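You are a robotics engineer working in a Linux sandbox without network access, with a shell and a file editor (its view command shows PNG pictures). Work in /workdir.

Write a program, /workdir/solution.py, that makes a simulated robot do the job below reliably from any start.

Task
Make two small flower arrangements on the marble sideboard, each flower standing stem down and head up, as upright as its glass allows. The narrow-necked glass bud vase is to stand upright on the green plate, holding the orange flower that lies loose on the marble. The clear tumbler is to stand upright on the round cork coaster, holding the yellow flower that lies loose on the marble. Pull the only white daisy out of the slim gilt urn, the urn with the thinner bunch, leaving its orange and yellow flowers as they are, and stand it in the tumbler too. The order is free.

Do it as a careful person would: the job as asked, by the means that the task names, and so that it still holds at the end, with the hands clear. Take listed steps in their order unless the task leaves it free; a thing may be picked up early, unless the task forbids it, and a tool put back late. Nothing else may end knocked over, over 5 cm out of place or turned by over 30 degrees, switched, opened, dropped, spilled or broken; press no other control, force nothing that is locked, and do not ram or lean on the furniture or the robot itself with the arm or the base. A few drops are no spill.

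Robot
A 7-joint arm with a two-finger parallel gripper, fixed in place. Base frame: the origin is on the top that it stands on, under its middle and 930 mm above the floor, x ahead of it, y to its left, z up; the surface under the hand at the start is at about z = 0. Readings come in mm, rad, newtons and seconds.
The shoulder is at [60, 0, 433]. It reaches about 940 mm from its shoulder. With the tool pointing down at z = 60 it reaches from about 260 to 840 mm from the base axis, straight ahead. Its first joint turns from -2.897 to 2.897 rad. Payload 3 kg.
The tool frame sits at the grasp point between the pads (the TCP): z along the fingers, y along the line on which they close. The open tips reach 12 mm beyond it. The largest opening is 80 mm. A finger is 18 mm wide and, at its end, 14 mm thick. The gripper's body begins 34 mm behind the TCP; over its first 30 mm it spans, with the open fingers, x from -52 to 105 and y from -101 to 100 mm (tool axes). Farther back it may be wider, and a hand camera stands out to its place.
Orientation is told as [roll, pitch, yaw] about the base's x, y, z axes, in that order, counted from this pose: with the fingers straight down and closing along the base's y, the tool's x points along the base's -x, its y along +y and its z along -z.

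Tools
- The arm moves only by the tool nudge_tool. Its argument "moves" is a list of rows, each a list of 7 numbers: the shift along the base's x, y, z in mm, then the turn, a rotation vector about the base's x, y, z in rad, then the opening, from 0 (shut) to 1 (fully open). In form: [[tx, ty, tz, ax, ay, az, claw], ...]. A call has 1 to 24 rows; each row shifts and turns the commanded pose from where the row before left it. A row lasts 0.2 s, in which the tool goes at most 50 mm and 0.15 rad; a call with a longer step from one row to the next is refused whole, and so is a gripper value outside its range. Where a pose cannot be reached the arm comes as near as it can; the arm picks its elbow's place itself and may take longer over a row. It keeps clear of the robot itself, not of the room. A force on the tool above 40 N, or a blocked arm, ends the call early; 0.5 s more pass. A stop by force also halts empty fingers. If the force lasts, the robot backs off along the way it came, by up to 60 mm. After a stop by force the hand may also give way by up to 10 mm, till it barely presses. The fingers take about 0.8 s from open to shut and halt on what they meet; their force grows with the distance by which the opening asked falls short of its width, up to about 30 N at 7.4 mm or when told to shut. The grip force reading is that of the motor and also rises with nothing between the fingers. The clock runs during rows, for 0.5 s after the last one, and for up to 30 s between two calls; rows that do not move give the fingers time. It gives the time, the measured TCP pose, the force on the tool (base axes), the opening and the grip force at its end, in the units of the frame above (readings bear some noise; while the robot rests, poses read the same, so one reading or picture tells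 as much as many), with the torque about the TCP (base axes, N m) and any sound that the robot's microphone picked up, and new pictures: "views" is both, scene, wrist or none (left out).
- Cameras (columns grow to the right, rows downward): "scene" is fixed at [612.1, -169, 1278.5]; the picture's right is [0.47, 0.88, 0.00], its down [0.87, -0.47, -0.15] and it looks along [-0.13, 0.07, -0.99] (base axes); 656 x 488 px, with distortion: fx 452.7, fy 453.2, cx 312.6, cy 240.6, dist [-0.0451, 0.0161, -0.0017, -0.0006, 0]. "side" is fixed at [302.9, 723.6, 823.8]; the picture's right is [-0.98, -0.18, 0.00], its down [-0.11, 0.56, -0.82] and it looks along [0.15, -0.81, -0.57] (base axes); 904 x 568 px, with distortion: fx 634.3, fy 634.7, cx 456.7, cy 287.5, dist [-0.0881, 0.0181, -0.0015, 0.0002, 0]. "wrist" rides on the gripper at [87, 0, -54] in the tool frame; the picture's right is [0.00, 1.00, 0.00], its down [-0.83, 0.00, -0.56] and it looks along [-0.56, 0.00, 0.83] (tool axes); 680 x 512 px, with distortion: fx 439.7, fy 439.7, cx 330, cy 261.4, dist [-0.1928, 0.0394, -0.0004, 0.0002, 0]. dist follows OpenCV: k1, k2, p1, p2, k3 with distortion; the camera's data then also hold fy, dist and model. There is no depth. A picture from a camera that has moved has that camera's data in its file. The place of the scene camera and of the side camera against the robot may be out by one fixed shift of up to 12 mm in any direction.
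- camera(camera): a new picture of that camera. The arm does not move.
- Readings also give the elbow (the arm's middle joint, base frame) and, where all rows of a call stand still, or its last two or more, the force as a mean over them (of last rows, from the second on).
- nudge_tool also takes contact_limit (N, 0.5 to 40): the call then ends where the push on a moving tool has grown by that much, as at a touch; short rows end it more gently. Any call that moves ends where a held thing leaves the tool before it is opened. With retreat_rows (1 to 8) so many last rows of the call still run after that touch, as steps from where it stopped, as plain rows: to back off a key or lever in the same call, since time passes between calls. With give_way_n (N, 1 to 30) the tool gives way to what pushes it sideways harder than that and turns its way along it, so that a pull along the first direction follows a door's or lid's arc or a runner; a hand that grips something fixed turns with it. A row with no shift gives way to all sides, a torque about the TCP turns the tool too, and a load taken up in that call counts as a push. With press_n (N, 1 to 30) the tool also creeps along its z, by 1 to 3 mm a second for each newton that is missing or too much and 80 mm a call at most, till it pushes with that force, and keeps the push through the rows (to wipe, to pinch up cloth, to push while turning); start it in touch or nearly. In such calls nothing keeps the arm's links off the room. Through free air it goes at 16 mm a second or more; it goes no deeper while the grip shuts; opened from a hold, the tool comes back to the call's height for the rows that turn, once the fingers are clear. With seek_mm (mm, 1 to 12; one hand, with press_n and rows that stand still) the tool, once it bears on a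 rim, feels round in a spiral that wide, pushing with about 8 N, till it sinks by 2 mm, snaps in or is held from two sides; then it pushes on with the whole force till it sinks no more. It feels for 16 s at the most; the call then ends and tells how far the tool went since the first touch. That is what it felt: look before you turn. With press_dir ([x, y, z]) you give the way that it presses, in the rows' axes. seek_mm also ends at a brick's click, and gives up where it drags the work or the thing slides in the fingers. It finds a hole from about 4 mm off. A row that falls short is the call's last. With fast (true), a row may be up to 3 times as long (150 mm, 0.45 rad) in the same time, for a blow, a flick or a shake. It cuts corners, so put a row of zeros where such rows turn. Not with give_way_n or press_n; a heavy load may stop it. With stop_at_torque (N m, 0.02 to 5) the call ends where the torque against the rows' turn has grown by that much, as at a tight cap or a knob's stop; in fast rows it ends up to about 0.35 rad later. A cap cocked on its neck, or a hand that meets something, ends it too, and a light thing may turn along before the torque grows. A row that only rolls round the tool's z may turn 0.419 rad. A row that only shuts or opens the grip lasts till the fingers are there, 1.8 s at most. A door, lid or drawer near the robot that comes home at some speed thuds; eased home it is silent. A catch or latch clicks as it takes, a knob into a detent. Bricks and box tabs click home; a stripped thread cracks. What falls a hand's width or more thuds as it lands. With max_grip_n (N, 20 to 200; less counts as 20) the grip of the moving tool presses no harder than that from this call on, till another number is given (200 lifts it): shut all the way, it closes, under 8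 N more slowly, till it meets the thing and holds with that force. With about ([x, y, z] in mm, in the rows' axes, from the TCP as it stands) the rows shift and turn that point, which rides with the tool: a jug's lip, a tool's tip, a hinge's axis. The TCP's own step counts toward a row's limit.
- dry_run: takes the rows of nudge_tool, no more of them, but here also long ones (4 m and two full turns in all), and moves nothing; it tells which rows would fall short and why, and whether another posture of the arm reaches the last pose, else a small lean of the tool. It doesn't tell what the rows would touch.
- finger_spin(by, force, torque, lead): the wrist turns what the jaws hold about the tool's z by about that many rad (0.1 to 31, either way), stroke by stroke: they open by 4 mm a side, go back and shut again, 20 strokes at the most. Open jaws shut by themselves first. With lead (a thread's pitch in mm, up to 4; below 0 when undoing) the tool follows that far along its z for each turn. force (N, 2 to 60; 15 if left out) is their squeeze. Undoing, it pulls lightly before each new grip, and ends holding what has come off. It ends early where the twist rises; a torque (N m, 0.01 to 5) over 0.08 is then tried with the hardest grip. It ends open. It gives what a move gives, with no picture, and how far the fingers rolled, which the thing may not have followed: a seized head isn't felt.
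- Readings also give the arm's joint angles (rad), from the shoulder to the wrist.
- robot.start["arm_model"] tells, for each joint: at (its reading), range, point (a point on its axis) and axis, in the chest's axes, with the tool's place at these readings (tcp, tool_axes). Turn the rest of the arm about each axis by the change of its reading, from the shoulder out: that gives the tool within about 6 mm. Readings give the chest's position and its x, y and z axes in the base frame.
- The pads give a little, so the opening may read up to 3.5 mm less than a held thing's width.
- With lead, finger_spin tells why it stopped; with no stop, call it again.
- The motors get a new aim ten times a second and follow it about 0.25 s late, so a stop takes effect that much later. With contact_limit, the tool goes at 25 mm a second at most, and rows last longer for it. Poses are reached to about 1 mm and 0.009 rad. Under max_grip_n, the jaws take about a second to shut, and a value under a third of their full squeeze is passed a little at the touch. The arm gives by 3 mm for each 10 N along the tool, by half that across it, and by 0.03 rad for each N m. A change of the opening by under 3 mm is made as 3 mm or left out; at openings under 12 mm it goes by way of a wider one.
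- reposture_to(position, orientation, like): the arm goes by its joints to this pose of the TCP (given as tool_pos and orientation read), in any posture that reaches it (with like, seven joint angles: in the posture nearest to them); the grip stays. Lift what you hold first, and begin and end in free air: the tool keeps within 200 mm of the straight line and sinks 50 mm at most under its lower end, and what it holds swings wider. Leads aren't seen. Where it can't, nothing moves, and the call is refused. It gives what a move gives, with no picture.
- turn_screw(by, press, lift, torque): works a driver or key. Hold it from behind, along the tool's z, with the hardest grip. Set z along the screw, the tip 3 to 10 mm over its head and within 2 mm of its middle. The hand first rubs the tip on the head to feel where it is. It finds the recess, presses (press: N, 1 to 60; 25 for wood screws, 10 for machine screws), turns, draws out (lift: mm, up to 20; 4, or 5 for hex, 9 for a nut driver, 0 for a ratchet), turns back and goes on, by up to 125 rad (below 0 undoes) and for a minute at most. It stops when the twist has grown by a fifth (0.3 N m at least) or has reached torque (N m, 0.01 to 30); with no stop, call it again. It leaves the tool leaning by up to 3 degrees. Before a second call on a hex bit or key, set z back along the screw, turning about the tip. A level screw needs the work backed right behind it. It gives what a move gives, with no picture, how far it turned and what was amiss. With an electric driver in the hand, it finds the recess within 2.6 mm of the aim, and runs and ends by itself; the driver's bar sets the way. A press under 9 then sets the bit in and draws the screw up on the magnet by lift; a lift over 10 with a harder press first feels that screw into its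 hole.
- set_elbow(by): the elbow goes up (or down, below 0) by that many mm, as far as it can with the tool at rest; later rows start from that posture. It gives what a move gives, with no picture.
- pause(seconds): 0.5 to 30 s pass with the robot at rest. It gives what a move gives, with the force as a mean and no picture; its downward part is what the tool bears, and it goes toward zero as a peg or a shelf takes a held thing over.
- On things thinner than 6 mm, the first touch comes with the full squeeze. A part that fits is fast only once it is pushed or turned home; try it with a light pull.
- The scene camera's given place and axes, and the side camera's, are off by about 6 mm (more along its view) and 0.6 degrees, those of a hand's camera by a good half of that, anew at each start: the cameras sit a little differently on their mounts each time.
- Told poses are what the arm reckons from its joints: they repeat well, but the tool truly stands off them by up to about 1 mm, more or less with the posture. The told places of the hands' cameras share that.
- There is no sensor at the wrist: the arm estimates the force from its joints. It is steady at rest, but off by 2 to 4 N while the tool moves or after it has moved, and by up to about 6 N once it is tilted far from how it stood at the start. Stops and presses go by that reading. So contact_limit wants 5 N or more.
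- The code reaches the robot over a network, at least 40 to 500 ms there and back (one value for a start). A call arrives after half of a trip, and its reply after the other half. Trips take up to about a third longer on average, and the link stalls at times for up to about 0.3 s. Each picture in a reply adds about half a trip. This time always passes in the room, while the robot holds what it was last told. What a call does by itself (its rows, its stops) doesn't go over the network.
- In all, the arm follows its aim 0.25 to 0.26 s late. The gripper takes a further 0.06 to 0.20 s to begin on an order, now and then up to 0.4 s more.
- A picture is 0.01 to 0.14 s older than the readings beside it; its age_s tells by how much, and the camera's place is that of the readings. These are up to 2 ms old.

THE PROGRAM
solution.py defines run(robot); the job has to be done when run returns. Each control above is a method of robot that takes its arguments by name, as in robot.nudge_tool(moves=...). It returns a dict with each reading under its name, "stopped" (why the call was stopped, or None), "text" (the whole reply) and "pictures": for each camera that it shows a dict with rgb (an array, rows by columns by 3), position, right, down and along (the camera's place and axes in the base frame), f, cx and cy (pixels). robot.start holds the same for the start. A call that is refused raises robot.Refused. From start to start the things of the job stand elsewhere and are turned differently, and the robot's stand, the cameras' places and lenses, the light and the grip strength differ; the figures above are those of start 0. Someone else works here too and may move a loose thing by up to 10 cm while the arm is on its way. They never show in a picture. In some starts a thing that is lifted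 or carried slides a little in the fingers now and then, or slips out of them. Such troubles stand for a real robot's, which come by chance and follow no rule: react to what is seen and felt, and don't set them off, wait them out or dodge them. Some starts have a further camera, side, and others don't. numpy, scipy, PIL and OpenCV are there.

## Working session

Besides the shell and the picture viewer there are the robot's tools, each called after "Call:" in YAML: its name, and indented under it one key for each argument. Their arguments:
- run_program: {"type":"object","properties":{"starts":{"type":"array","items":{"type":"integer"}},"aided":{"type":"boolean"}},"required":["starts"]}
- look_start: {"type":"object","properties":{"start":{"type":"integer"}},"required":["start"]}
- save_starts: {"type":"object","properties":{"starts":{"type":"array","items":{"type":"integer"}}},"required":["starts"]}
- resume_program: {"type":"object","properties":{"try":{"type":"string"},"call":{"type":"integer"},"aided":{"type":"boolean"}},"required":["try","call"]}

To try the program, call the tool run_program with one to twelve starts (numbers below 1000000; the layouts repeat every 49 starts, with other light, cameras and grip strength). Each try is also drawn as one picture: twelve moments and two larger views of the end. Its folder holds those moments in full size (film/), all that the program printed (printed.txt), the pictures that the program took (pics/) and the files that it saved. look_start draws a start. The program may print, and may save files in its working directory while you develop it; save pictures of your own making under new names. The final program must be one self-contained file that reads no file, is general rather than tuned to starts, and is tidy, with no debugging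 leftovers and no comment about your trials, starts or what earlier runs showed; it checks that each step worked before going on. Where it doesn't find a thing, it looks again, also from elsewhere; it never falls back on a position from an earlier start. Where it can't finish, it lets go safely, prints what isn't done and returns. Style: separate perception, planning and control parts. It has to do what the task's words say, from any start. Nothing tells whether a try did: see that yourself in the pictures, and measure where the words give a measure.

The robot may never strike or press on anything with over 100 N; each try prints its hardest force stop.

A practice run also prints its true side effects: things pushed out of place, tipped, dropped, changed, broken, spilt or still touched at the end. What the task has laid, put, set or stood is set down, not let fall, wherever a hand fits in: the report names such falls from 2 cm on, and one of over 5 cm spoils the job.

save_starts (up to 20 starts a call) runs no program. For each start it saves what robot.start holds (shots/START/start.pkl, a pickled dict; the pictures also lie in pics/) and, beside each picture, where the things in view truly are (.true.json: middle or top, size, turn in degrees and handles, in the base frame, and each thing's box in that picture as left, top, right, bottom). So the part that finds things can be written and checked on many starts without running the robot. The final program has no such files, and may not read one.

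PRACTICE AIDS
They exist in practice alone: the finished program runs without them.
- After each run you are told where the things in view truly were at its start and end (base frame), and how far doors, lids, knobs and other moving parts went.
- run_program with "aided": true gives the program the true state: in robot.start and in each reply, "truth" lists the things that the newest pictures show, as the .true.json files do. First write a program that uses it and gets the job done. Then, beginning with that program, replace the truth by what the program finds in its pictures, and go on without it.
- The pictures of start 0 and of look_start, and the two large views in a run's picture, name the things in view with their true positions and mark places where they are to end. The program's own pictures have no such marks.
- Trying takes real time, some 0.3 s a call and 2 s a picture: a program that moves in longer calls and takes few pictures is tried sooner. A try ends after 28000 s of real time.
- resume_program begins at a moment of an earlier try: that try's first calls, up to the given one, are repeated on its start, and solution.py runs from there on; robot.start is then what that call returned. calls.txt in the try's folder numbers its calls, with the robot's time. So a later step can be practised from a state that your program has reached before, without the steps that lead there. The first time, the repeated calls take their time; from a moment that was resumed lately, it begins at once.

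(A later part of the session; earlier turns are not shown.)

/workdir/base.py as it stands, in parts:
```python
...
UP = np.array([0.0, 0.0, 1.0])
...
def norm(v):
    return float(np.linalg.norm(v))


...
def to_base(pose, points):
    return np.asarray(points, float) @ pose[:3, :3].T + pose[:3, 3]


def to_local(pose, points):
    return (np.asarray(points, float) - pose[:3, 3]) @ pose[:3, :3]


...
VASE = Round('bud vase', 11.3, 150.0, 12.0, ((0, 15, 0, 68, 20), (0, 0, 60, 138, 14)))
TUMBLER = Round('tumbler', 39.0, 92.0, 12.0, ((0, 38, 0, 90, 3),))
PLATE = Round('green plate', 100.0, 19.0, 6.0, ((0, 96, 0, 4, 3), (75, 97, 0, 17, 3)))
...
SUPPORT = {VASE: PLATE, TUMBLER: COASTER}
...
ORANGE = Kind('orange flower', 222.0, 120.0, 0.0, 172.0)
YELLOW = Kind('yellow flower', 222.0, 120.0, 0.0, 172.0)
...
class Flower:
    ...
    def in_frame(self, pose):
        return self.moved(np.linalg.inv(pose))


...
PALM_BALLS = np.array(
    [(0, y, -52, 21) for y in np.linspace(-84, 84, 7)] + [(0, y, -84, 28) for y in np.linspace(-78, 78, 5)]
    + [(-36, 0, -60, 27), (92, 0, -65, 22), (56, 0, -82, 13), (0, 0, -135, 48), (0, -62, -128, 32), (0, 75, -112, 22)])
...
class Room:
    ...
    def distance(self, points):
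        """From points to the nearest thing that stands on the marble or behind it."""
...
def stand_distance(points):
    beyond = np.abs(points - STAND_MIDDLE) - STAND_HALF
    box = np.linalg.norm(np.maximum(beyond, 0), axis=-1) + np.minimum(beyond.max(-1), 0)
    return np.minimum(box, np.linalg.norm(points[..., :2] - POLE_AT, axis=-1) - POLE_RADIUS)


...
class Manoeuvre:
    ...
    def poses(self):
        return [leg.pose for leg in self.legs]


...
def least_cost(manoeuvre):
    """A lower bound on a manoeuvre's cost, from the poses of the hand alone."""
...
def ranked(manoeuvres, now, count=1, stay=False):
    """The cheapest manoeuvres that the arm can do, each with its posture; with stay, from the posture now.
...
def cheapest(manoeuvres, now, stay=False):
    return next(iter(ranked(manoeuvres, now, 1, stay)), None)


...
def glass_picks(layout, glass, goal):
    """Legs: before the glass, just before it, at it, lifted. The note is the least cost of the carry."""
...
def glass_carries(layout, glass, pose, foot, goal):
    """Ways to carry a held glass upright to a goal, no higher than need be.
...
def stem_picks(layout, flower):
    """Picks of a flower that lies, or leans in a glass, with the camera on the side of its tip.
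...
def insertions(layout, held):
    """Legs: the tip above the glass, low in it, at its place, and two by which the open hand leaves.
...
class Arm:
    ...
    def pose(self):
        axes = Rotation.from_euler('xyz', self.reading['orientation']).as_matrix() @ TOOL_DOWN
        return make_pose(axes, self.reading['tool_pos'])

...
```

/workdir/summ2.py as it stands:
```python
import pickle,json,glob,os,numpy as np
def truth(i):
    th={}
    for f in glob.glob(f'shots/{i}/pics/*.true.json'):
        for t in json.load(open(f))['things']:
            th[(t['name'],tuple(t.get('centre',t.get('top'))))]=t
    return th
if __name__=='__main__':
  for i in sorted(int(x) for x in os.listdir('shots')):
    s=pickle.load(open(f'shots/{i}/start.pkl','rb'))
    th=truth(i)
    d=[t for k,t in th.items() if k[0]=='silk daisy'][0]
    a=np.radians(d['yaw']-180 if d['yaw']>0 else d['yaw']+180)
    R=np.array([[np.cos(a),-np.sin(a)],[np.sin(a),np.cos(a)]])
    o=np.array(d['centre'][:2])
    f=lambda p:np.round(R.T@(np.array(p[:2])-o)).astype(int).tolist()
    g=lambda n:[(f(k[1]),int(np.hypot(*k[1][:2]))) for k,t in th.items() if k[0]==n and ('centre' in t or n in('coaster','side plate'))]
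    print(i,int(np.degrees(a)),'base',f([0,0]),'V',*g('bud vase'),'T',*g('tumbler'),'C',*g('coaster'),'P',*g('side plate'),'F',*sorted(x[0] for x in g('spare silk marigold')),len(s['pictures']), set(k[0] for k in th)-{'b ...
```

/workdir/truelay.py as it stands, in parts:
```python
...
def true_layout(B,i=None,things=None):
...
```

```bash
cd /workdir; cat src/36_moves.py src/40_control.py; cat feas.py truelay.py
```

```text
# =============================================================================
# Planning: where to look from
# =============================================================================

CAMERA_AT, CAMERA_ALONG = np.array([86.7, 0.0, -53.7]), unit([-0.562, 0.0, 0.827])
AROUND = np.radians(np.arange(0, 360, 15))
SIGHT_PAST_FINGERS, SIGHT_PAST_BLOOM = 0.12, 0.33    # how far above the picture's middle to aim


def camera_pose(eye, along, right, raised=SIGHT_PAST_FINGERS):
    """The tool pose that puts the wrist camera at a point, sighting along a direction."""
    sideways = np.array([0.0, 1.0, 0.0])
    axes = tool_axes(along, right) @ tool_axes(turn(sideways, raised) @ CAMERA_ALONG, sideways).T
    return make_pose(axes, eye - axes @ CAMERA_AT)


def lookout_poses():
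    """Poses high and close to the robot's own axis, from which it sees all that it can reach."""
    return [camera_pose(heading(azimuth) * 270 + UP * 800, leaning(azimuth, 0.42), heading(azimuth), 0.15)
            for azimuth in (-0.8, 0.0, 0.8)]


def look_options(layout, target, distance, hand, tilts, ignore=(), unlike=(), raised=SIGHT_PAST_FINGERS):
    """Poses from which the wrist camera sees a target with bare marble behind it.

    Sights like those of some earlier views are avoided; things to ignore may be in the way of the sight.
    """
    room, sight_room = room_of(layout), room_of(layout, [*ignore, PLATE, COASTER])
    options = []
    for tilt, tilt_cost in tilts:
        for azimuth in AROUND[::2] if tilt else AROUND[:1]:
            along = leaning(azimuth, tilt)
            eye, ground = target - along * distance, target + along * target[2] / np.cos(tilt)
            line = np.linspace(eye, ground, 30)
            gap = min(sight_room.distance(line).min(), stand_distance(line).min() + 20)
            cost = tilt_cost + 3 * np.clip(1 - gap / 60, 0, 2) ** 2 + 3 * (not layout.marble.holds(ground, 30))
            cost += sum(8 * max(1 - angle_between(along, target - view.eye) / 0.7, 0) for view in unlike)
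            for roll in AROUND[::3]:
                right = turn(along, roll) @ heading(azimuth + np.pi / 2)
                pose = camera_pose(eye, along, right, raised)
                same_roll = sum(0.5 * (1 + right @ view.axes[:, 0]) for view in unlike[-2:])
                options.append(Manoeuvre([Leg(pose, room, hand)], cost + same_roll + 0.3 * (1 + pose[2, 2])))
    return options


# =============================================================================
# Planning: moving a glass
# =============================================================================

APPROACH_OPENING = {VASE: 64.0, TUMBLER: 36.0}
SPINS = np.radians([0, 25, -25, 50, -50, 80, -80, 110, -110, 145, -145])


def glass_grips(glass, foot):
    """Tool poses, with costs, that hold the vase by its neck or the tumbler by its wall.

    The hand tilts so that its camera keeps looking down on the rim.
    """
    for azimuth in AROUND:
        for tilt in np.radians([0, 15, 25, 35, 45, 55]):
            axes = tool_axes(leaning(azimuth, tilt), heading(azimuth - np.pi / 2))
            cost = 1.2 * (tilt - 0.2) ** 2
            if glass is VASE:
                yield make_pose(axes, foot + UP * (glass.height - 20) - axes[:, 2] * PAD_MIDDLE), cost
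                continue
            for outward in (axes[:, 1], -axes[:, 1]):
                on_wall = turn(np.cross(UP, outward), TUMBLER_TAPER) @ axes
                wall = foot + outward * (glass.radius - 1.8) + UP * (glass.height - 12)
                yield make_pose(on_wall, wall - on_wall[:, 2] * PAD_MIDDLE), cost


def glass_approach(glass, grip):
    """The two poses by which the open hand comes to a grip, and leaves it."""
    if glass is VASE:
        return shifted(grip, -grip[:3, 2] * 50 + UP * 20), shifted(grip, -grip[:3, 2] * 25)
    return shifted(grip, -grip[:3, 2] * 30 + UP * 40), shifted(grip, UP * 30)


def glass_picks(layout, glass, goal):
    """Legs: before the glass, just before it, at it, lifted. The note is the least cost of the carry."""
    foot, room = layout.places[glass], room_of(layout, [glass])
    whole_room, open_hand = room_of(layout), Hand(APPROACH_OPENING[glass])
    options = []
    for grip, cost in glass_grips(glass, foot):
        far, near = glass_approach(glass, grip)
        full_hand = Hand(20.0, glass_load(glass, foot, grip), near_top=True)
        at_goal = min(0.15 * spin ** 2 + stretch_cost(greatest_bend(carried(grip, foot, goal, spin))) for spin in SPINS)
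        legs = [Leg(far, whole_room, open_hand), Leg(near, room, open_hand), Leg(grip, room, open_hand),
                Leg(shifted(grip, UP * 20), room, full_hand)]
        options.append(Manoeuvre(legs, cost + at_goal, at_goal))
    return options


def carried(pose, foot, place, spin):
    """The tool's pose once the foot of the glass that it holds is at a place, spun about the upright."""
    return shifted(turned_about(pose, about_z(spin), foot), place - foot)


def glass_carries(layout, glass, pose, foot, goal):
    """Ways to carry a held glass upright to a goal, no higher than need be.

    The last four legs: over the goal, set down, and two by which the open hand leaves.
    """
    load = glass_load(glass, foot, pose)
    carrying, setting, leaving = Hand(20.0, load, near_top=True), Hand(20.0), Hand(APPROACH_OPENING[glass])
    room, low_room = room_of(layout, [glass]), room_of(layout, [glass, PLATE, COASTER])
    across = unit(np.cross(goal - foot, UP))
    options = []
    for spin in SPINS:
        down = carried(pose, foot, goal, spin)
        far, near = glass_approach(glass, down)
        ending = [Leg(down, room, setting), Leg(near, room, leaving), Leg(far, room, leaving)]
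        if not np.isfinite(least_cost(Manoeuvre(ending))):
            continue
        for height in (40.0, 80.0, 125.0, 185.0):
            for detour in (0, 70, -70, 140, -140):
                start, end = at_height(foot, height), at_height(goal, height)
                middle = (start + end) / 2 + across * detour
                route = [start, (start + middle) / 2, middle, (middle + end) / 2, end]
                legs = [Leg(carried(pose, foot, place, spin * k / 4), low_room, carrying) for k, place in enumerate(route)]
                cost = 0.15 * spin ** 2 + (height - 40) / 25 + abs(detour) / 150 + 5 * (not layout.marble.holds(middle, 60))
                options.append(Manoeuvre([Leg(pose, low_room, setting)] + legs + ending, cost))
    return options


def plan_glass_pick(layout, glass, goal, now):
    """The pick from which a glass can best be carried to a goal; its cost includes the carry."""
    best = None
    for pick in ranked(glass_picks(layout, glass, goal), now, 16):
        if best is not None and pick.cost >= best.cost - 1:
            break
        lifted_foot = layout.places[glass] + pick.poses[3][:3, 3] - pick.poses[2][:3, 3]
        carry = cheapest(glass_carries(layout, glass, pick.poses[3], lifted_foot, goal), pick.last_joints, stay=True)
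        if carry is not None:
            pick.cost += carry.cost - pick.note
            best = pick if best is None or pick.cost < best.cost else best
    return best


# =============================================================================
# Planning: moving a flower
# =============================================================================

STEM_OPENING = 32.0
DAISY_HOLD_IN_URN = 218.0

# How far from the tumbler's axis a stem stands at the floor and at the rim. A flower stays up only
# with its tip near the wall that it rests on, and the daisy only with its bend turned inward.
TUMBLER_STANCE = {YELLOW: (28.0, 34.0), DAISY: (21.5, 34.3)}


def stem_grip(flower, distance, axes):
    return make_pose(axes, flower.at(distance) - axes[:, 2] * PAD_MIDDLE)


def stem_picks(layout, flower):
    """Picks of a flower that lies, or leans in a glass, with the camera on the side of its tip.

    Legs: before the stem, at it, and two by which the flower comes free.
    """
    glass, stem = layout.holder_of(flower), flower.upper_axis
    room, hand = room_of(layout, [flower.kind]), Hand(STEM_OPENING, near_top=glass is None)
    square = tool_axes(-np.cross(stem, np.cross(UP, stem)), np.cross(UP, stem))
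    rolls = np.radians([0, 12, -12, 24, -24]) if glass is None else wrap(AROUND)
    options = []
    for pitch in np.radians([0, 10, -10]):
        for roll in rolls:
            for nearer in (0.0, 10.0):
                axes = turn(stem, roll) @ turn(square[:, 1], -pitch) @ square
                grip = stem_grip(flower, flower.kind.hold - nearer, axes)
                full = Hand(5.0, flower_load(flower.in_frame(grip)), near_top=True)
                if glass is None:
                    half_way, free = UP * 35, UP * 70
                else:
                    half_way = flower.axis * (glass.height - glass.floor - 12) / flower.axis[2] + UP * 3
                    free = half_way + UP * 45
                legs = [Leg(shifted(grip, -axes[:, 2] * 70), room, hand), Leg(grip, room, hand),
                        Leg(shifted(grip, half_way), room, hand), Leg(shifted(grip, free), room, full)]
                cost = 12 * pitch ** 2 + (8 if glass is None else 1) * roll ** 2 + nearer / 10
                options.append(Manoeuvre(legs, cost))
    return options


def urn_picks(layout, daisy):
    """Picks of the daisy's stem from over the middle of the bunch, with the camera on top.

    Legs: before the stem, at it, drawn out of the holder, above the bunch.
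    """
    room, hand = room_of(layout, [DAISY]), Hand(STEM_OPENING)
    options = []
    for aside in np.radians([0, 8, -8, 16, -16, 25, -25]):
        azimuth = bearing(daisy.frame[:3, 0]) + aside
        for pitch in np.radians([30, 34, 38, 42]):
            along = leaning(azimuth, np.pi / 2 - pitch)
            grip = stem_grip(daisy, DAISY_HOLD_IN_URN, tool_axes(along, np.cross(along, daisy.upper_axis)))
            lifts = [HOLDER_TOP - HOLDER_FLOOR + 15, BUNCH_TOP - HOLDER_FLOOR + 25]
            poses = [shifted(grip, -heading(azimuth) * 35 + UP * 14), grip] + [shifted(grip, UP * lift) for lift in lifts]
            options.append(Manoeuvre([Leg(pose, room, hand) for pose in poses], 3 * aside ** 2 + 6 * (pitch - np.radians(30))))
    return options


def stances(layout, kind):
    """The ways in which a flower may stand in its glass, each with the way out from the glass's axis and a cost."""
    glass = GLASS_FOR[kind]
    floor = layout.places[glass] + UP * glass.floor
    if glass is VASE:
        return [(Flower.pointing(kind, floor, UP, heading(azimuth)), np.zeros(3), 0.0) for azimuth in AROUND]
    others = [f for f in layout.flowers.values() if f.kind is not kind and layout.holder_of(f) is glass]
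    at_floor, at_rim = TUMBLER_STANCE[kind]
    found = []
    for azimuth in AROUND:
        out = heading(azimuth)
        axis = unit(out * (at_rim - at_floor) + UP * (glass.height - glass.floor - 2))
        crowding = sum(2 * (angle_between(out, at_height(f.head - floor, 0)) - 2.2) ** 2 for f in others)
        for spin in [np.pi] if kind.bend else AROUND[::3]:
            flower = Flower.pointing(kind, floor + out * at_floor, axis, heading(azimuth + spin))
            found.append((flower, out, crowding + (0 if kind.bend else np.cos(spin) ** 2)))
    return found


def insertions(layout, held):
    """Legs: the tip above the glass, low in it, at its place, and two by which the open hand leaves.

    The note is the flower as it will stand.
    """
    kind, glass = held.kind, GLASS_FOR[held.kind]
    room, open_room = room_of(layout, [kind]), room_of(layout, [kind, glass, PLATE, COASTER])
    full, upper, leaving = Hand(5.0, flower_load(held), True), Hand(5.0, flower_load(held, 140.0)), Hand(STEM_OPENING)
    options = []
    for flower, out, cost in stances(layout, kind):
        down = flower.frame @ np.linalg.inv(held.frame)
        low = shifted(down, UP * 14 - out * 12)
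        back = -unit(at_height(down[:3, 2], 0))
        legs = [Leg(shifted(low, UP * (glass.height - glass.floor + 15)), open_room, full), Leg(low, open_room, full),
                Leg(down, room, upper), Leg(shifted(down, back * 30), room, leaving),
                Leg(shifted(down, back * 70), room, leaving)]
        options.append(Manoeuvre(legs, cost, flower))
    return options


# =============================================================================
# Control: the robot's calls
# =============================================================================

class Setback(Exception):
    """A step did not go as planned."""


class Arm:
    """Moves the tool and keeps the newest readings."""

    def __init__(self, robot):
        self.robot = robot
        self.reading = robot.start
        self.asked_opening = FULL_OPENING

    @property
    def pose(self):
        axes = Rotation.from_euler('xyz', self.reading['orientation']).as_matrix() @ TOOL_DOWN
        return make_pose(axes, self.reading['tool_pos'])

    @property
    def joints(self):
        return np.array(self.reading['joint angles'], float)

    @property
    def opening(self):
        return float(self.reading['opening'])

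    def send(self, steps, **limits):
        """Runs steps (shift and turn) as rows, and tells why they stopped early, if they did."""
        rows = [[float(v) for v in step] + [self.asked_opening / FULL_OPENING] for step in steps]
        for first in range(0, len(rows), 24):
            self.reading = self.robot.nudge_tool(moves=rows[first:first + 24], views='none', **limits)
            if self.reading['stopped']:
                return self.reading['stopped']
        return None

    def glide(self, poses, step=25.0, contact=None):
        """Moves straight from pose to pose; with contact, a push of so many newtons ends the move."""
        steps, before = [], self.pose
        for goal in poses:
            for pose in poses_between(before, goal, step, step / 250):
                steps.append([*(pose[:3, 3] - before[:3, 3]), *rotvec(pose[:3, :3] @ before[:3, :3].T)])
                before = pose
        return self.send(steps, **({} if contact is None else {'contact_limit': contact}))

    def set_opening(self, opening):
        self.asked_opening = opening
        return self.send(np.zeros((4, 6)))

    def hop(self, joints):
        pose = tool_pose(joints)
        angles = Rotation.from_matrix(pose[:3, :3] @ TOOL_DOWN).as_euler('xyz')
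        self.reading = self.robot.reposture_to(position=pose[:3, 3].tolist(), orientation=angles.tolist(),
                                               like=joints.tolist())
        return self.reading['stopped']
import base as B,sys,time
from base import *
from truelay import true_layout
np.set_printoptions(precision=2,suppress=True,linewidth=200)
def gaps(m):
    q=m.joints[None];a,h=clearance(q,m.legs[0].room,m.legs[0].hand);a=a[0];h=h[0];mg=joint_margin(q)[0];b=q[0,3]
    for x,y in zip(m.legs,m.legs[1:]):
        tr,_=follow(q,poses_between(x.pose,y.pose,25,.15));q=tr[-1];A,H=clearance(tr[:,0],y.room,y.hand);a=min(a,A.min());h=min(h,H.min());mg=min(mg,joint_margin(tr).min());b=min(b,tr[...,3].min())
    z=F[:3,:3].T@m.legs[min(1,len(m.legs)-1)].pose[:3,2]
    return f'cost {m.cost:.1f} arm {a:.0f} hand {h:.0f} jm {mg:.2f} q4 {b:.2f} az {np.degrees(bearing(z)):.0f} tilt {np.degrees(np.arccos(-z[2])):.0f}'
V='-v' in sys.argv
for i in map(int,[a for a in sys.argv[1:] if a!='-v']):
    L,F=true_layout(B,i);q=np.array([0,-.5,0,2.1,0,1.5,0.]);line=f'start {i}:';T=time.time()
    def go(name,m,hand,marble=None):
        global q,t,line
        if m is None: line+=f' {name} NONE';return False
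        t1=time.time();w=find_way(q,m.joints,room_of(L,[k for k in held]),hand,marble)
        if V: print('   ',name,gaps(m),'way',w and len(w),w and round(sum(norm(b-a) for a,b in zip(w,w[1:])),1),f't {t1-t:.1f} {time.time()-t1:.1f}')
        line+=f' {name.split()[-1][:4]} {m.cost:.1f}'+('' if w else ' NOWAY')
        q=m.last_joints;t=time.time();return True
    t=time.time();held=[]
    for g in (VASE,TUMBLER):
        goal=L.places[SUPPORT[g]]+UP*6
        m=plan_glass_pick(L,g,goal,q)
        if go(g.name,m,Hand(60)):
            c=cheapest(glass_carries(L,g,m.poses[3],L.places[g]+UP*20,goal),q,stay=True);q=c.last_joints
            if V: print('       carry',gaps(c),'h',round(c.poses[1][2,3]-m.poses[2][2,3]))
            line+=f' h{round(c.poses[1][2,3]-m.poses[2][2,3])}'
        L.places[g]=goal
    for k in GLASS_FOR:
        held=[];f=L.flowers[k];m=cheapest(urn_picks(L,f) if k is DAISY else stem_picks(L,f),q)
        if not go(k.name.split()[0],m,Hand(36)): continue
        h=f.in_frame(m.poses[1]);held=[k]
        m=cheapest(insertions(L,h),q)
        if go('in',m,Hand(5,flower_load(h)),L.marble): L.flowers[k]=m.note
    print(line,f'T {time.time()-T:.0f}',flush=True)
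from summ2 import truth
import numpy as np
def true_layout(B,i=None,things=None):
    th=list(truth(i).values()) if things is None else things
    d=[t for t in th if t['name']=='silk daisy' and np.hypot(*t['centre'][:2])<450][0]
    a=np.radians(d['yaw']-180 if d['yaw']>0 else d['yaw']+180); a=np.round(a/(np.pi/4))*np.pi/4
    F=B.make_pose(B.turn(B.UP,a),[*d['centre'][:2],0]); tb=lambda p:B.to_base(F,p)
    out=F[:3,1]; L=B.Layout(B.Marble(out,tb([0,-300,0])@out,tb([0,392,0])@out))
    L.urns={B.SLIM_URN:tb([38,-28,0]),B.FULL_URN:tb([884,88,0])}
    for t in th:
        for n,k in (('bud vase',B.VASE),('tumbler',B.TUMBLER),('side plate',B.PLATE),('coaster',B.COASTER)):
            if t['name']==n: L.places[k]=B.at_height(t.get('centre',t.get('top')),0)
    ax=B.unit(F[:3,:3]@[0,224,20])
    L.flowers={B.YELLOW:B.Flower.pointing(B.YELLOW,tb([122,105,2.5]),ax,-B.UP),B.ORANGE:B.Flower.pointing(B.ORANGE,tb([242,105,2.5]),ax,-B.UP)}
    tip=tb([25,-20,184]);L.flowers[B.DAISY]=B.Flower.pointing(B.DAISY,tip,B.unit(F[:3,:3]@[-.013,.01,1]),F[:3,:3]@B.heading(np.radians(142)))
    return L,F
```

```bash
cd /workdir; cat src/[0-4]*.py > base.py; cat > t.py <<'EOF'
import base as B
from base import *
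from truelay import true_layout
np.set_printoptions(precision=1,suppress=True,linewidth=200)
L,F=true_layout(B,0);q=np.array([0,-.5,0,2.1,0,1.5,0.])
for g in (VASE,TUMBLER): L.places[g]=L.places[SUPPORT[g]]+UP*6
for k in (YELLOW,ORANGE):
    f=L.flowers[k];m=cheapest(stem_picks(L,f),q);h=f.in_frame(m.poses[1])
    print(k.name,'held tip',h.tip,'axis',h.axis,'head',h.head)
    for o in insertions(L,h)[::7][:8]:
        s=''
        for leg in o.legs:
            c=to_base(leg.pose,leg.hand.balls[:,:3])
            free=np.minimum(np.minimum(leg.room.distance(c),stand_distance(c)),c[:,2]+leg.hand.top_slack)-leg.hand.balls[:,3]
            s+=f' {free.min():.0f}@{free.argmin()}'
        print(s,least_cost(o),o.legs[2].pose[:3,3])
print(len(PALM_BALLS))
EOF
python3 t.py; cat x/e3.py; ls x runs
```

```text
yellow flower held tip [172.   0.   3.] axis [-1.  0. -0.] head [-50.   0.   3.]
 88@15 57@22 -18@13 2@13 41@13 inf [ 698.2 -156.   189.7]
 119@16 57@22 -12@13 15@13 40@17 inf [ 699.1 -153.9  189.7]
 122@15 54@15 13@13 20@15 -8@15 inf [ 699.  -142.4  189.5]
 127@16 55@16 32@13 26@16 16@16 1.6451902445107094 [ 696.4 -132.5  189.3]
 106@17 57@22 39@13 69@7 71@13 inf [ 691.2 -124.8  189.3]
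 87@15 57@22 32@13 61@13 54@15 inf [ 683.5 -119.6  189.3]
 99@15 57@22 13@13 41@13 66@15 inf [ 673.6 -117.   189.5]
 122@16 57@22 -12@13 15@13 54@13 inf [ 662.1 -116.9  189.7]
orange flower held tip [172.   0.   3.] axis [-1.  0. -0.] head [-50.   0.   3.]
 154@16 57@22 0@22 34@18 61@18 inf [640.  84. 190.]
 179@16 57@22 0@22 34@19 44@15 inf [643.8  81.1 190. ]
 180@17 57@22 0@22 34@19 61@18 inf [645.6  85.5 190. ]
 210@22 57@22 0@22 34@18 61@18 inf [640.9  86.1 190. ]
18
import time
np.set_printoptions(precision=2,suppress=True,linewidth=200)
def true_layout(things):
    th=things
    d=[t for t in th if t['name']=='silk daisy' and np.hypot(*t['centre'][:2])<450][0]
    a=np.radians(d['yaw']-180 if d['yaw']>0 else d['yaw']+180); a=np.round(a/(np.pi/4))*np.pi/4
    F=make_pose(turn(UP,a),[*d['centre'][:2],0]); tb=lambda p:to_base(F,p)
    out=F[:3,1]; L=Layout(Marble(out,tb([0,-300,0])@out,tb([0,392,0])@out))
    L.urns={SLIM_URN:tb([38,-28,0]),FULL_URN:tb([884,88,0])}
    for t in th:
        for n,k in (('bud vase',VASE),('tumbler',TUMBLER),('side plate',PLATE),('coaster',COASTER)):
            if t['name']==n: L.places[k]=at_height(t.get('centre',t.get('top')),0)
    ax=unit(F[:3,:3]@[0,224,20])
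    L.flowers={YELLOW:Flower(YELLOW,tb([122,105,2.5]),ax),ORANGE:Flower(ORANGE,tb([242,105,2.5]),ax)}
    tip=tb([27,-20,184]);L.flowers[DAISY]=Flower(DAISY,tip,unit(tb([-3,2,450])-tip))
    return L,F
def things_of(r):
    t=r['truth']
    return t['things'] if isinstance(t,dict) else t
class E:
    def __init__(s,robot):
        s.r=robot; s.a=Arm(robot)
    def tell(s,tag,names=(),cams=('side',)):
        a=s.a; r=a.reading
        print(f"[{tag}] t {r['time_s']:.1f} pos {a.pose[:3,3]} open {r['opening']} grip {r['grip_force']} F {r['ft_force']} M {r['moment']} stop {r['stopped']}")
        if 'sound' in r['text'].lower(): print('   ',r['text'])
        seen=set()
        for c in cams:
            p=s.r.camera(camera=c)
            for t in things_of(p):
                if t['name'] in names and 'centre' in t and str(t['centre']) not in seen:
                    seen.add(str(t['centre'])); print('     ',t['name'],t['centre'],'tilt',t['tilt'],'yaw',t['yaw'],t['foot_top_z'])
    def travel(s,m,room,hand,marble=None):
        w=find_way(s.a.joints,m.joints,room,hand,marble)
        for q in short_hops(w):
            st=s.a.hop(q)
            pass
            if st: print(s.a.reading['text'])
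runs:
004_start0
005_start0
006_start0
007_start0
008_start0
009_start0
010_start0
011_start0
012_start0
013_start0
014_start0
015_start0

x:
common.py
e1.py
e2.py
e3.py
e3run.py
e4run.py
e5run.py
e6run.py
```

```bash
cd /workdir; sed -i 's/Hand(5.0, flower_load(held, 140.0))/Hand(5.0, flower_load(held, kind.hold))/' src/36_moves.py; cat src/[0-4]*.py > base.py; python3 feas.py -v 0 21; (python3 feas.py $(seq 0 24) > f1.txt &  python3 feas.py $(seq 25 48) > f2.txt; wait); cat f1.txt f2.txt
```

```text
    bud vase cost 1.0 arm 61 hand 34 jm 0.77 q4 2.22 az -120 tilt 55 way 2 1.4 t 0.3 0.0
       carry cost 0.1 arm 50 hand 31 jm 0.67 q4 1.12 az -120 tilt 55 h 40
    tumbler cost 2.2 arm 39 hand 38 jm 0.28 q4 1.08 az -57 tilt 45 way 5 2.2 t 0.5 0.1
       carry cost 0.5 arm 42 hand 57 jm 0.33 q4 1.13 az -57 tilt 45 h 40
    white cost 2.2 arm 56 hand 21 jm 0.59 q4 1.89 az 150 tilt 48 way 4 3.4 t 0.1 0.8
    in cost 0.3 arm 59 hand 57 jm 1.02 q4 1.98 az -83 tilt 58 way 3 2.3 t 0.0 0.1
    yellow cost 0.6 arm 47 hand 31 jm 0.38 q4 2.44 az 90 tilt 5 way 3 3.9 t 0.0 0.1
    orange cost 0.5 arm 54 hand 23 jm 0.50 q4 2.42 az 90 tilt 5 way 2 1.7 t 0.1 0.0
    in cost 1.8 arm 53 hand 16 jm 0.46 q4 2.26 az -15 tilt 90 way 5 3.9 t 0.1 1.0
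start 0: vase 1.0 h40 tumb 2.2 h40 whit 2.2 in 0.3 yell 0.6 in NONE oran 0.5 in 1.8 T 3
    bud vase cost 1.3 arm 79 hand 44 jm 0.70 q4 1.69 az 30 tilt 25 way 2 2.5 t 0.5 0.0
       carry cost 0.8 arm 85 hand 35 jm 0.40 q4 0.89 az 30 tilt 25 h 40
    tumbler cost 0.8 arm 46 hand 42 jm 0.35 q4 1.08 az -55 tilt 35 way 3 4.0 t 0.6 0.1
       carry cost 0.0 arm 60 hand 64 jm 0.40 q4 1.13 az -55 tilt 35 h 40
    white cost 2.2 arm 66 hand 18 jm 0.66 q4 1.65 az 150 tilt 52 way 4 2.8 t 0.1 0.1
    in cost 0.3 arm 120 hand 57 jm 0.90 q4 1.49 az -113 tilt 62 way 3 1.6 t 0.1 0.1
    yellow cost 0.7 arm 90 hand 31 jm 0.34 q4 2.56 az 90 tilt 5 way 4 3.7 t 0.0 0.1
    in cost 3.8 arm 58 hand 8 jm 0.39 q4 2.48 az -30 tilt 93 way 4 4.6 t 0.2 0.2
    orange cost 0.8 arm 64 hand 31 jm 0.52 q4 2.42 az -90 tilt 5 way 5 3.3 t 0.0 0.1
    in cost 2.0 arm 37 hand 21 jm 0.32 q4 1.00 az 60 tilt 80 way 6 5.1 t 0.1 1.1
start 21: vase 1.3 h40 tumb 0.8 h40 whit 2.2 in 0.3 yell 0.7 in 3.8 oran 0.8 in 2.0 T 4
start 0: vase 1.0 h40 tumb 2.2 h40 whit 2.2 in 0.3 yell 0.6 in NONE oran 0.5 in 1.8 T 3
start 1: vase 0.5 h40 tumb 1.7 h40 whit 2.2 in 0.3 yell 0.7 in 8.0 oran 0.5 in 1.7 T 3
start 2: vase 0.7 h40 tumb 0.1 h40 whit 2.1 in 0.3 yell 0.7 in NONE oran 0.2 in 1.6 T 2
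start 3: bud vase NONE tumb 2.7 h40 whit 2.0 in 0.4 yell 4.2 in 5.3 oran 0.6 in 1.7 T 10
start 4: vase 3.5 h40 tumb 1.3 h40 whit 2.2 in 1.1 yell 4.3 in NONE oran 0.8 in 1.6 T 10
start 5: vase 1.6 h40 tumb 0.7 h40 whit 2.1 in 0.3 yell 0.7 in 6.2 oran 0.5 in 1.7 T 2
start 6: vase 0.3 h40 tumb 0.1 h40 whit 2.0 in 0.3 yell 0.7 in 4.4 oran 0.5 in 1.9 T 6
start 7: vase 2.2 h40 tumb 0.3 h40 whit 2.1 in 0.3 yell 0.7 in 6.8 oran 0.5 in 1.7 T 2
start 8: vase 0.4 h40 tumb 0.9 h40 whit 2.2 in 0.4 yell 1.2 in 4.9 oran 0.4 in 1.8 T 2
start 9: bud vase NONE tumb 2.4 h40 whit 2.0 in 0.3 yell 0.8 in NONE oran 0.2 in 1.7 T 2
start 10: vase 0.3 h40 tumb 0.4 h40 whit 2.2 in 0.3 yell 0.7 in 5.1 oran 0.4 in 1.7 T 2
start 11: vase 0.4 h40 tumb 0.6 h40 whit 2.1 in 0.3 yell 0.8 in 7.9 oran 0.7 in 1.7 T 2
start 12: vase 0.5 h40 tumb 0.1 h40 whit 2.0 in 0.3 yell 1.1 in 5.8 oran 0.6 in 1.8 T 3
start 13: vase 1.4 h40 tumb 0.3 h40 whit 2.0 in 0.4 yell 4.2 in NONE oran 0.9 in 1.8 T 3
start 14: vase 0.8 h40 tumb 0.7 h40 whit 2.1 in 0.4 yell 0.7 in 5.5 oran 0.5 in 1.7 T 2
start 15: vase 0.5 h40 tumb 1.7 h40 whit 2.2 in 0.3 yell 0.7 in 6.8 oran 0.5 in 1.6 T 2
start 16: vase 0.8 h40 tumb 1.6 h40 whit 2.1 in 0.4 yell 0.9 in NONE oran 0.1 in 1.3 T 2
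start 17: vase 0.3 h40 tumb 0.6 h40 whit 2.2 in 0.3 yell 0.7 in NONE oran 0.1 in 1.7 T 2
start 18: vase 0.5 h40 tumb 0.3 h40 whit 2.1 in 0.3 yell 0.7 in 8.1 oran 0.5 in 1.3 T 2
start 19: vase 0.8 h40 tumb 2.6 h40 whit 2.2 in 0.3 yell 0.8 in 3.2 oran 0.4 in 1.6 T 2
start 20: vase 0.2 h40 tumb 0.3 h40 whit 2.1 in 0.3 yell 1.1 in NONE oran 0.2 in 1.7 T 2
start 21: vase 1.3 h40 tumb 0.8 h40 whit 2.2 in 0.3 yell 0.7 in 3.8 oran 0.8 in 2.0 T 3
start 22: bud vase NONE tumb 0.4 h40 whit 2.1 in 0.4 yell 1.2 in 3.5 oran 0.3 in 1.5 T 3
start 23: vase 0.8 h40 tumb 0.4 h40 whit 2.2 in 0.3 yell 0.8 in 5.4 oran 0.5 in 1.7 T 2
start 24: bud vase NONE tumb 0.5 h40 whit 2.1 in 0.3 yell 0.7 in 5.0 oran 2.8 in 1.8 T 2
start 25: vase 1.0 h40 tumb 1.4 h40 whit 2.0 in 0.4 yell 4.2 in 4.7 oran 0.7 in 1.8 T 7
start 26: bud vase NONE tumb 0.6 h40 whit 2.2 in 0.3 yell 0.7 in 5.4 oran 0.5 in 1.6 T 2
start 27: vase 0.4 h40 tumb 0.1 h40 whit 2.1 in 0.3 yell 0.7 in NONE oran 0.2 in 1.6 T 2
start 28: bud vase NONE tumb 3.8 h40 whit 2.1 in 0.3 yell 0.7 in 5.4 oran 0.5 in 1.7 T 3
start 29: vase 0.7 h40 tumb 2.3 h40 whit 2.1 in 0.3 yell 0.7 in 9.4 oran 0.5 in 1.7 T 2
start 30: vase 0.4 h40 tumb 0.4 h40 whit 2.1 in 0.3 yell 0.7 in 9.0 oran 0.5 in 1.7 T 3
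start 31: vase 0.4 h40 tumb 0.2 h40 whit 2.1 in 0.3 yell 0.7 in NONE oran 0.2 in 1.7 T 2
start 32: vase 0.5 h40 tumb 2.3 h40 whit 2.2 in 0.3 yell 0.7 in NONE oran 0.1 in 1.8 T 2
start 33: vase 2.9 h40 tumb 2.0 h40 whit 2.1 in 0.4 yell 4.2 in 7.2 oran 0.7 in 1.7 T 8
start 34: vase 0.9 h40 tumb 0.9 h40 whit 2.0 in 0.4 yell 4.2 in 4.8 oran 0.7 in 1.8 T 7
start 35: vase 0.5 h40 tumb 0.3 h40 whit 2.1 in 0.3 yell 0.7 in 8.8 oran 0.5 in 1.7 T 2
start 36: vase 0.4 h40 tumb 0.1 h40 whit 2.1 in 0.3 yell 0.7 in NONE oran 0.2 in 1.6 T 2
start 37: vase 0.9 h40 tumb 1.9 h40 whit 2.2 in 0.3 yell 0.6 in NONE oran 0.2 in 1.8 T 4
start 38: vase 2.8 h40 tumb 0.2 h40 whit 2.1 in 0.3 yell 0.7 in 6.8 oran 0.5 in 1.8 T 2
start 39: bud vase NONE tumb 0.5 h40 whit 2.1 in 0.3 yell 0.7 in 6.8 oran 0.5 in 1.6 T 2
start 40: vase 0.8 h40 tumb 3.6 h40 whit 2.1 in 0.4 yell 4.2 in NONE oran 0.9 in 2.1 T 10
start 41: vase 2.1 h40 tumb 5.7 h80 whit 2.1 in 0.2 yell 0.8 in NONE oran 0.2 in 1.6 T 2
start 42: vase 1.1 h40 tumb 2.1 h40 whit 2.1 in 0.4 yell 4.2 in 4.7 oran 0.7 in 1.8 T 7
start 43: vase 0.3 h40 tumb 1.0 h40 whit 2.2 in 0.3 yell 0.6 in 5.0 oran 0.5 in 1.7 T 2
start 44: vase 0.4 h40 tumb 0.5 h40 whit 2.1 in 0.3 yell 0.8 in 7.4 oran 0.5 in 1.7 T 2
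start 45: vase 0.6 h40 tumb 2.1 h40 whit 2.2 in 0.3 yell 0.7 in 4.6 oran 0.5 in 1.6 T 3
start 46: vase 0.6 h40 tumb 0.8 h40 whit 2.2 in 0.3 yell 0.7 in 5.5 oran 0.5 in 1.7 T 2
start 47: vase 1.9 h40 tumb 5.8 h40 whit 2.2 in 0.3 yell 2.6 in 8.2 oran 0.4 in 5.7 T 5
start 48: vase 1.9 h40 tumb 3.0 h40 whit 2.2 in 0.3 yell 2.6 in NONE oran 0.1 in 1.6 T 2
```

```bash
cd /workdir; cat > t.py <<'EOF'
import base as B
from base import *
from truelay import true_layout
np.set_printoptions(precision=1,suppress=True,linewidth=200)
for i in (3,9,22,24,26,28,39):
    L,F=true_layout(B,i);q=np.array([0,-.5,0,2.1,0,1.5,0.])
    goal=L.places[PLATE]+UP*6
    print(i,{k.name:(to_local(F,p)[:2].round(),round(norm(p[:2]))) for k,p in L.places.items()},'base',to_local(F,[0,0,0])[:2].round())
    ps=ranked(glass_picks(L,VASE,goal),q,16)
    print('  picks',len(ps),[round(p.cost,1) for p in ps[:5]])
    for p in ps[:2]:
        opts=glass_carries(L,VASE,p.poses[3],L.places[VASE]+UP*20,goal)
        print('   carries',len(opts),sorted(round(least_cost(o),1) for o in opts)[:4])
        for o in opts[:1]:
            s=''
            for leg in o.legs:
                c=to_base(leg.pose,leg.hand.balls[:,:3])
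                free=np.minimum(np.minimum(leg.room.distance(c),stand_distance(c)),c[:,2]+leg.hand.top_slack)-leg.hand.balls[:,3]
                s+=f' {free.min():.0f}@{free.argmin()}'
            print('    ',s)
EOF
python3 t.py
```

```text
3 {'bud vase': (array([193.,  29.]), 390), 'green plate': (array([566., 270.]), 705), 'tumbler': (array([708.,  -3.]), 879), 'cork coaster': (array([336.,   1.]), 529)} base [-138.  235.]
  picks 10 [np.float64(3.9), np.float64(4.0), np.float64(4.0), np.float64(4.1), np.float64(4.2)]
   carries 140 [np.float64(10.0), np.float64(10.0), np.float64(10.2), np.float64(10.2)]
      7@13 2@13 42@26 64@24 64@24 64@24 96@12 110@12 122@0
   carries 120 [np.float64(9.8), np.float64(10.0), np.float64(10.2), np.float64(10.2)]
      7@13 2@13 42@26 64@24 64@24 64@24 96@12 110@12 145@12
9 {'bud vase': (array([193.,  13.]), 485), 'green plate': (array([445., 290.]), 687), 'tumbler': (array([662., 180.]), 903), 'cork coaster': (array([438.,  68.]), 698)} base [-239.  235.]
  picks 1 [np.float64(5.2)]
   carries 140 [np.float64(inf), np.float64(inf), np.float64(inf), np.float64(inf)]
      3@13 -2@13 34@25 56@26 64@25 64@25 96@12 110@12 145@12
22 {'bud vase': (array([187.,  34.]), 425), 'green plate': (array([416., 249.]), 604), 'tumbler': (array([645., 242.]), 833), 'cork coaster': (array([571.,  41.]), 783)} base [-188.  235.]
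  picks 6 [np.float64(4.7), np.float64(4.7), np.float64(4.8), np.float64(4.8), np.float64(4.9)]
   carries 220 [np.float64(inf), np.float64(inf), np.float64(inf), np.float64(inf)]
      4@13 -1@13 34@26 44@27 64@24 64@24 96@12 102@7 118@12
   carries 220 [np.float64(inf), np.float64(inf), np.float64(inf), np.float64(inf)]
      4@13 -1@13 34@26 44@27 64@24 64@24 96@12 94@12 104@12
24 {'bud vase': (array([185.,   1.]), 461), 'green plate': (array([387., 268.]), 631), 'tumbler': (array([593., 223.]), 832), 'cork coaster': (array([418.,  84.]), 664)} base [-238.  185.]
  picks 0 []
26 {'bud vase': (array([187.,  33.]), 451), 'green plate': (array([619., 259.]), 861), 'tumbler': (array([611.,  25.]), 864), 'cork coaster': (array([406.,  34.]), 662)} base [-238.  185.]
  picks 2 [np.float64(5.6), np.float64(5.6)]
   carries 80 [np.float64(inf), np.float64(inf), np.float64(inf), np.float64(inf)]
      3@13 -2@13 45@26 64@28 64@28 64@28 96@12 110@12 145@12
   carries 60 [np.float64(inf), np.float64(inf), np.float64(inf), np.float64(inf)]
      3@13 -2@13 46@26 64@25 64@25 64@25 96@12 110@12 145@12
28 {'bud vase': (array([189.,  37.]), 471), 'green plate': (array([439., 267.]), 679), 'tumbler': (array([655., 109.]), 903), 'cork coaster': (array([439.,  66.]), 699)} base [-239.  235.]
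  picks 10 [np.float64(4.1), np.float64(4.1), np.float64(4.2), np.float64(4.2), np.float64(4.4)]
   carries 140 [np.float64(inf), np.float64(inf), np.float64(inf), np.float64(inf)]
      6@13 1@13 33@25 51@26 64@24 64@24 96@12 110@12 145@12
   carries 140 [np.float64(inf), np.float64(inf), np.float64(inf), np.float64(inf)]
      7@13 2@13 33@25 51@26 64@28 64@28 96@12 110@12 145@12
39 {'bud vase': (array([180.,  46.]), 460), 'green plate': (array([485., 259.]), 724), 'tumbler': (array([561.,  25.]), 827), 'cork coaster': (array([441.,  25.]), 711)} base [-239.  235.]
  picks 0 []
```

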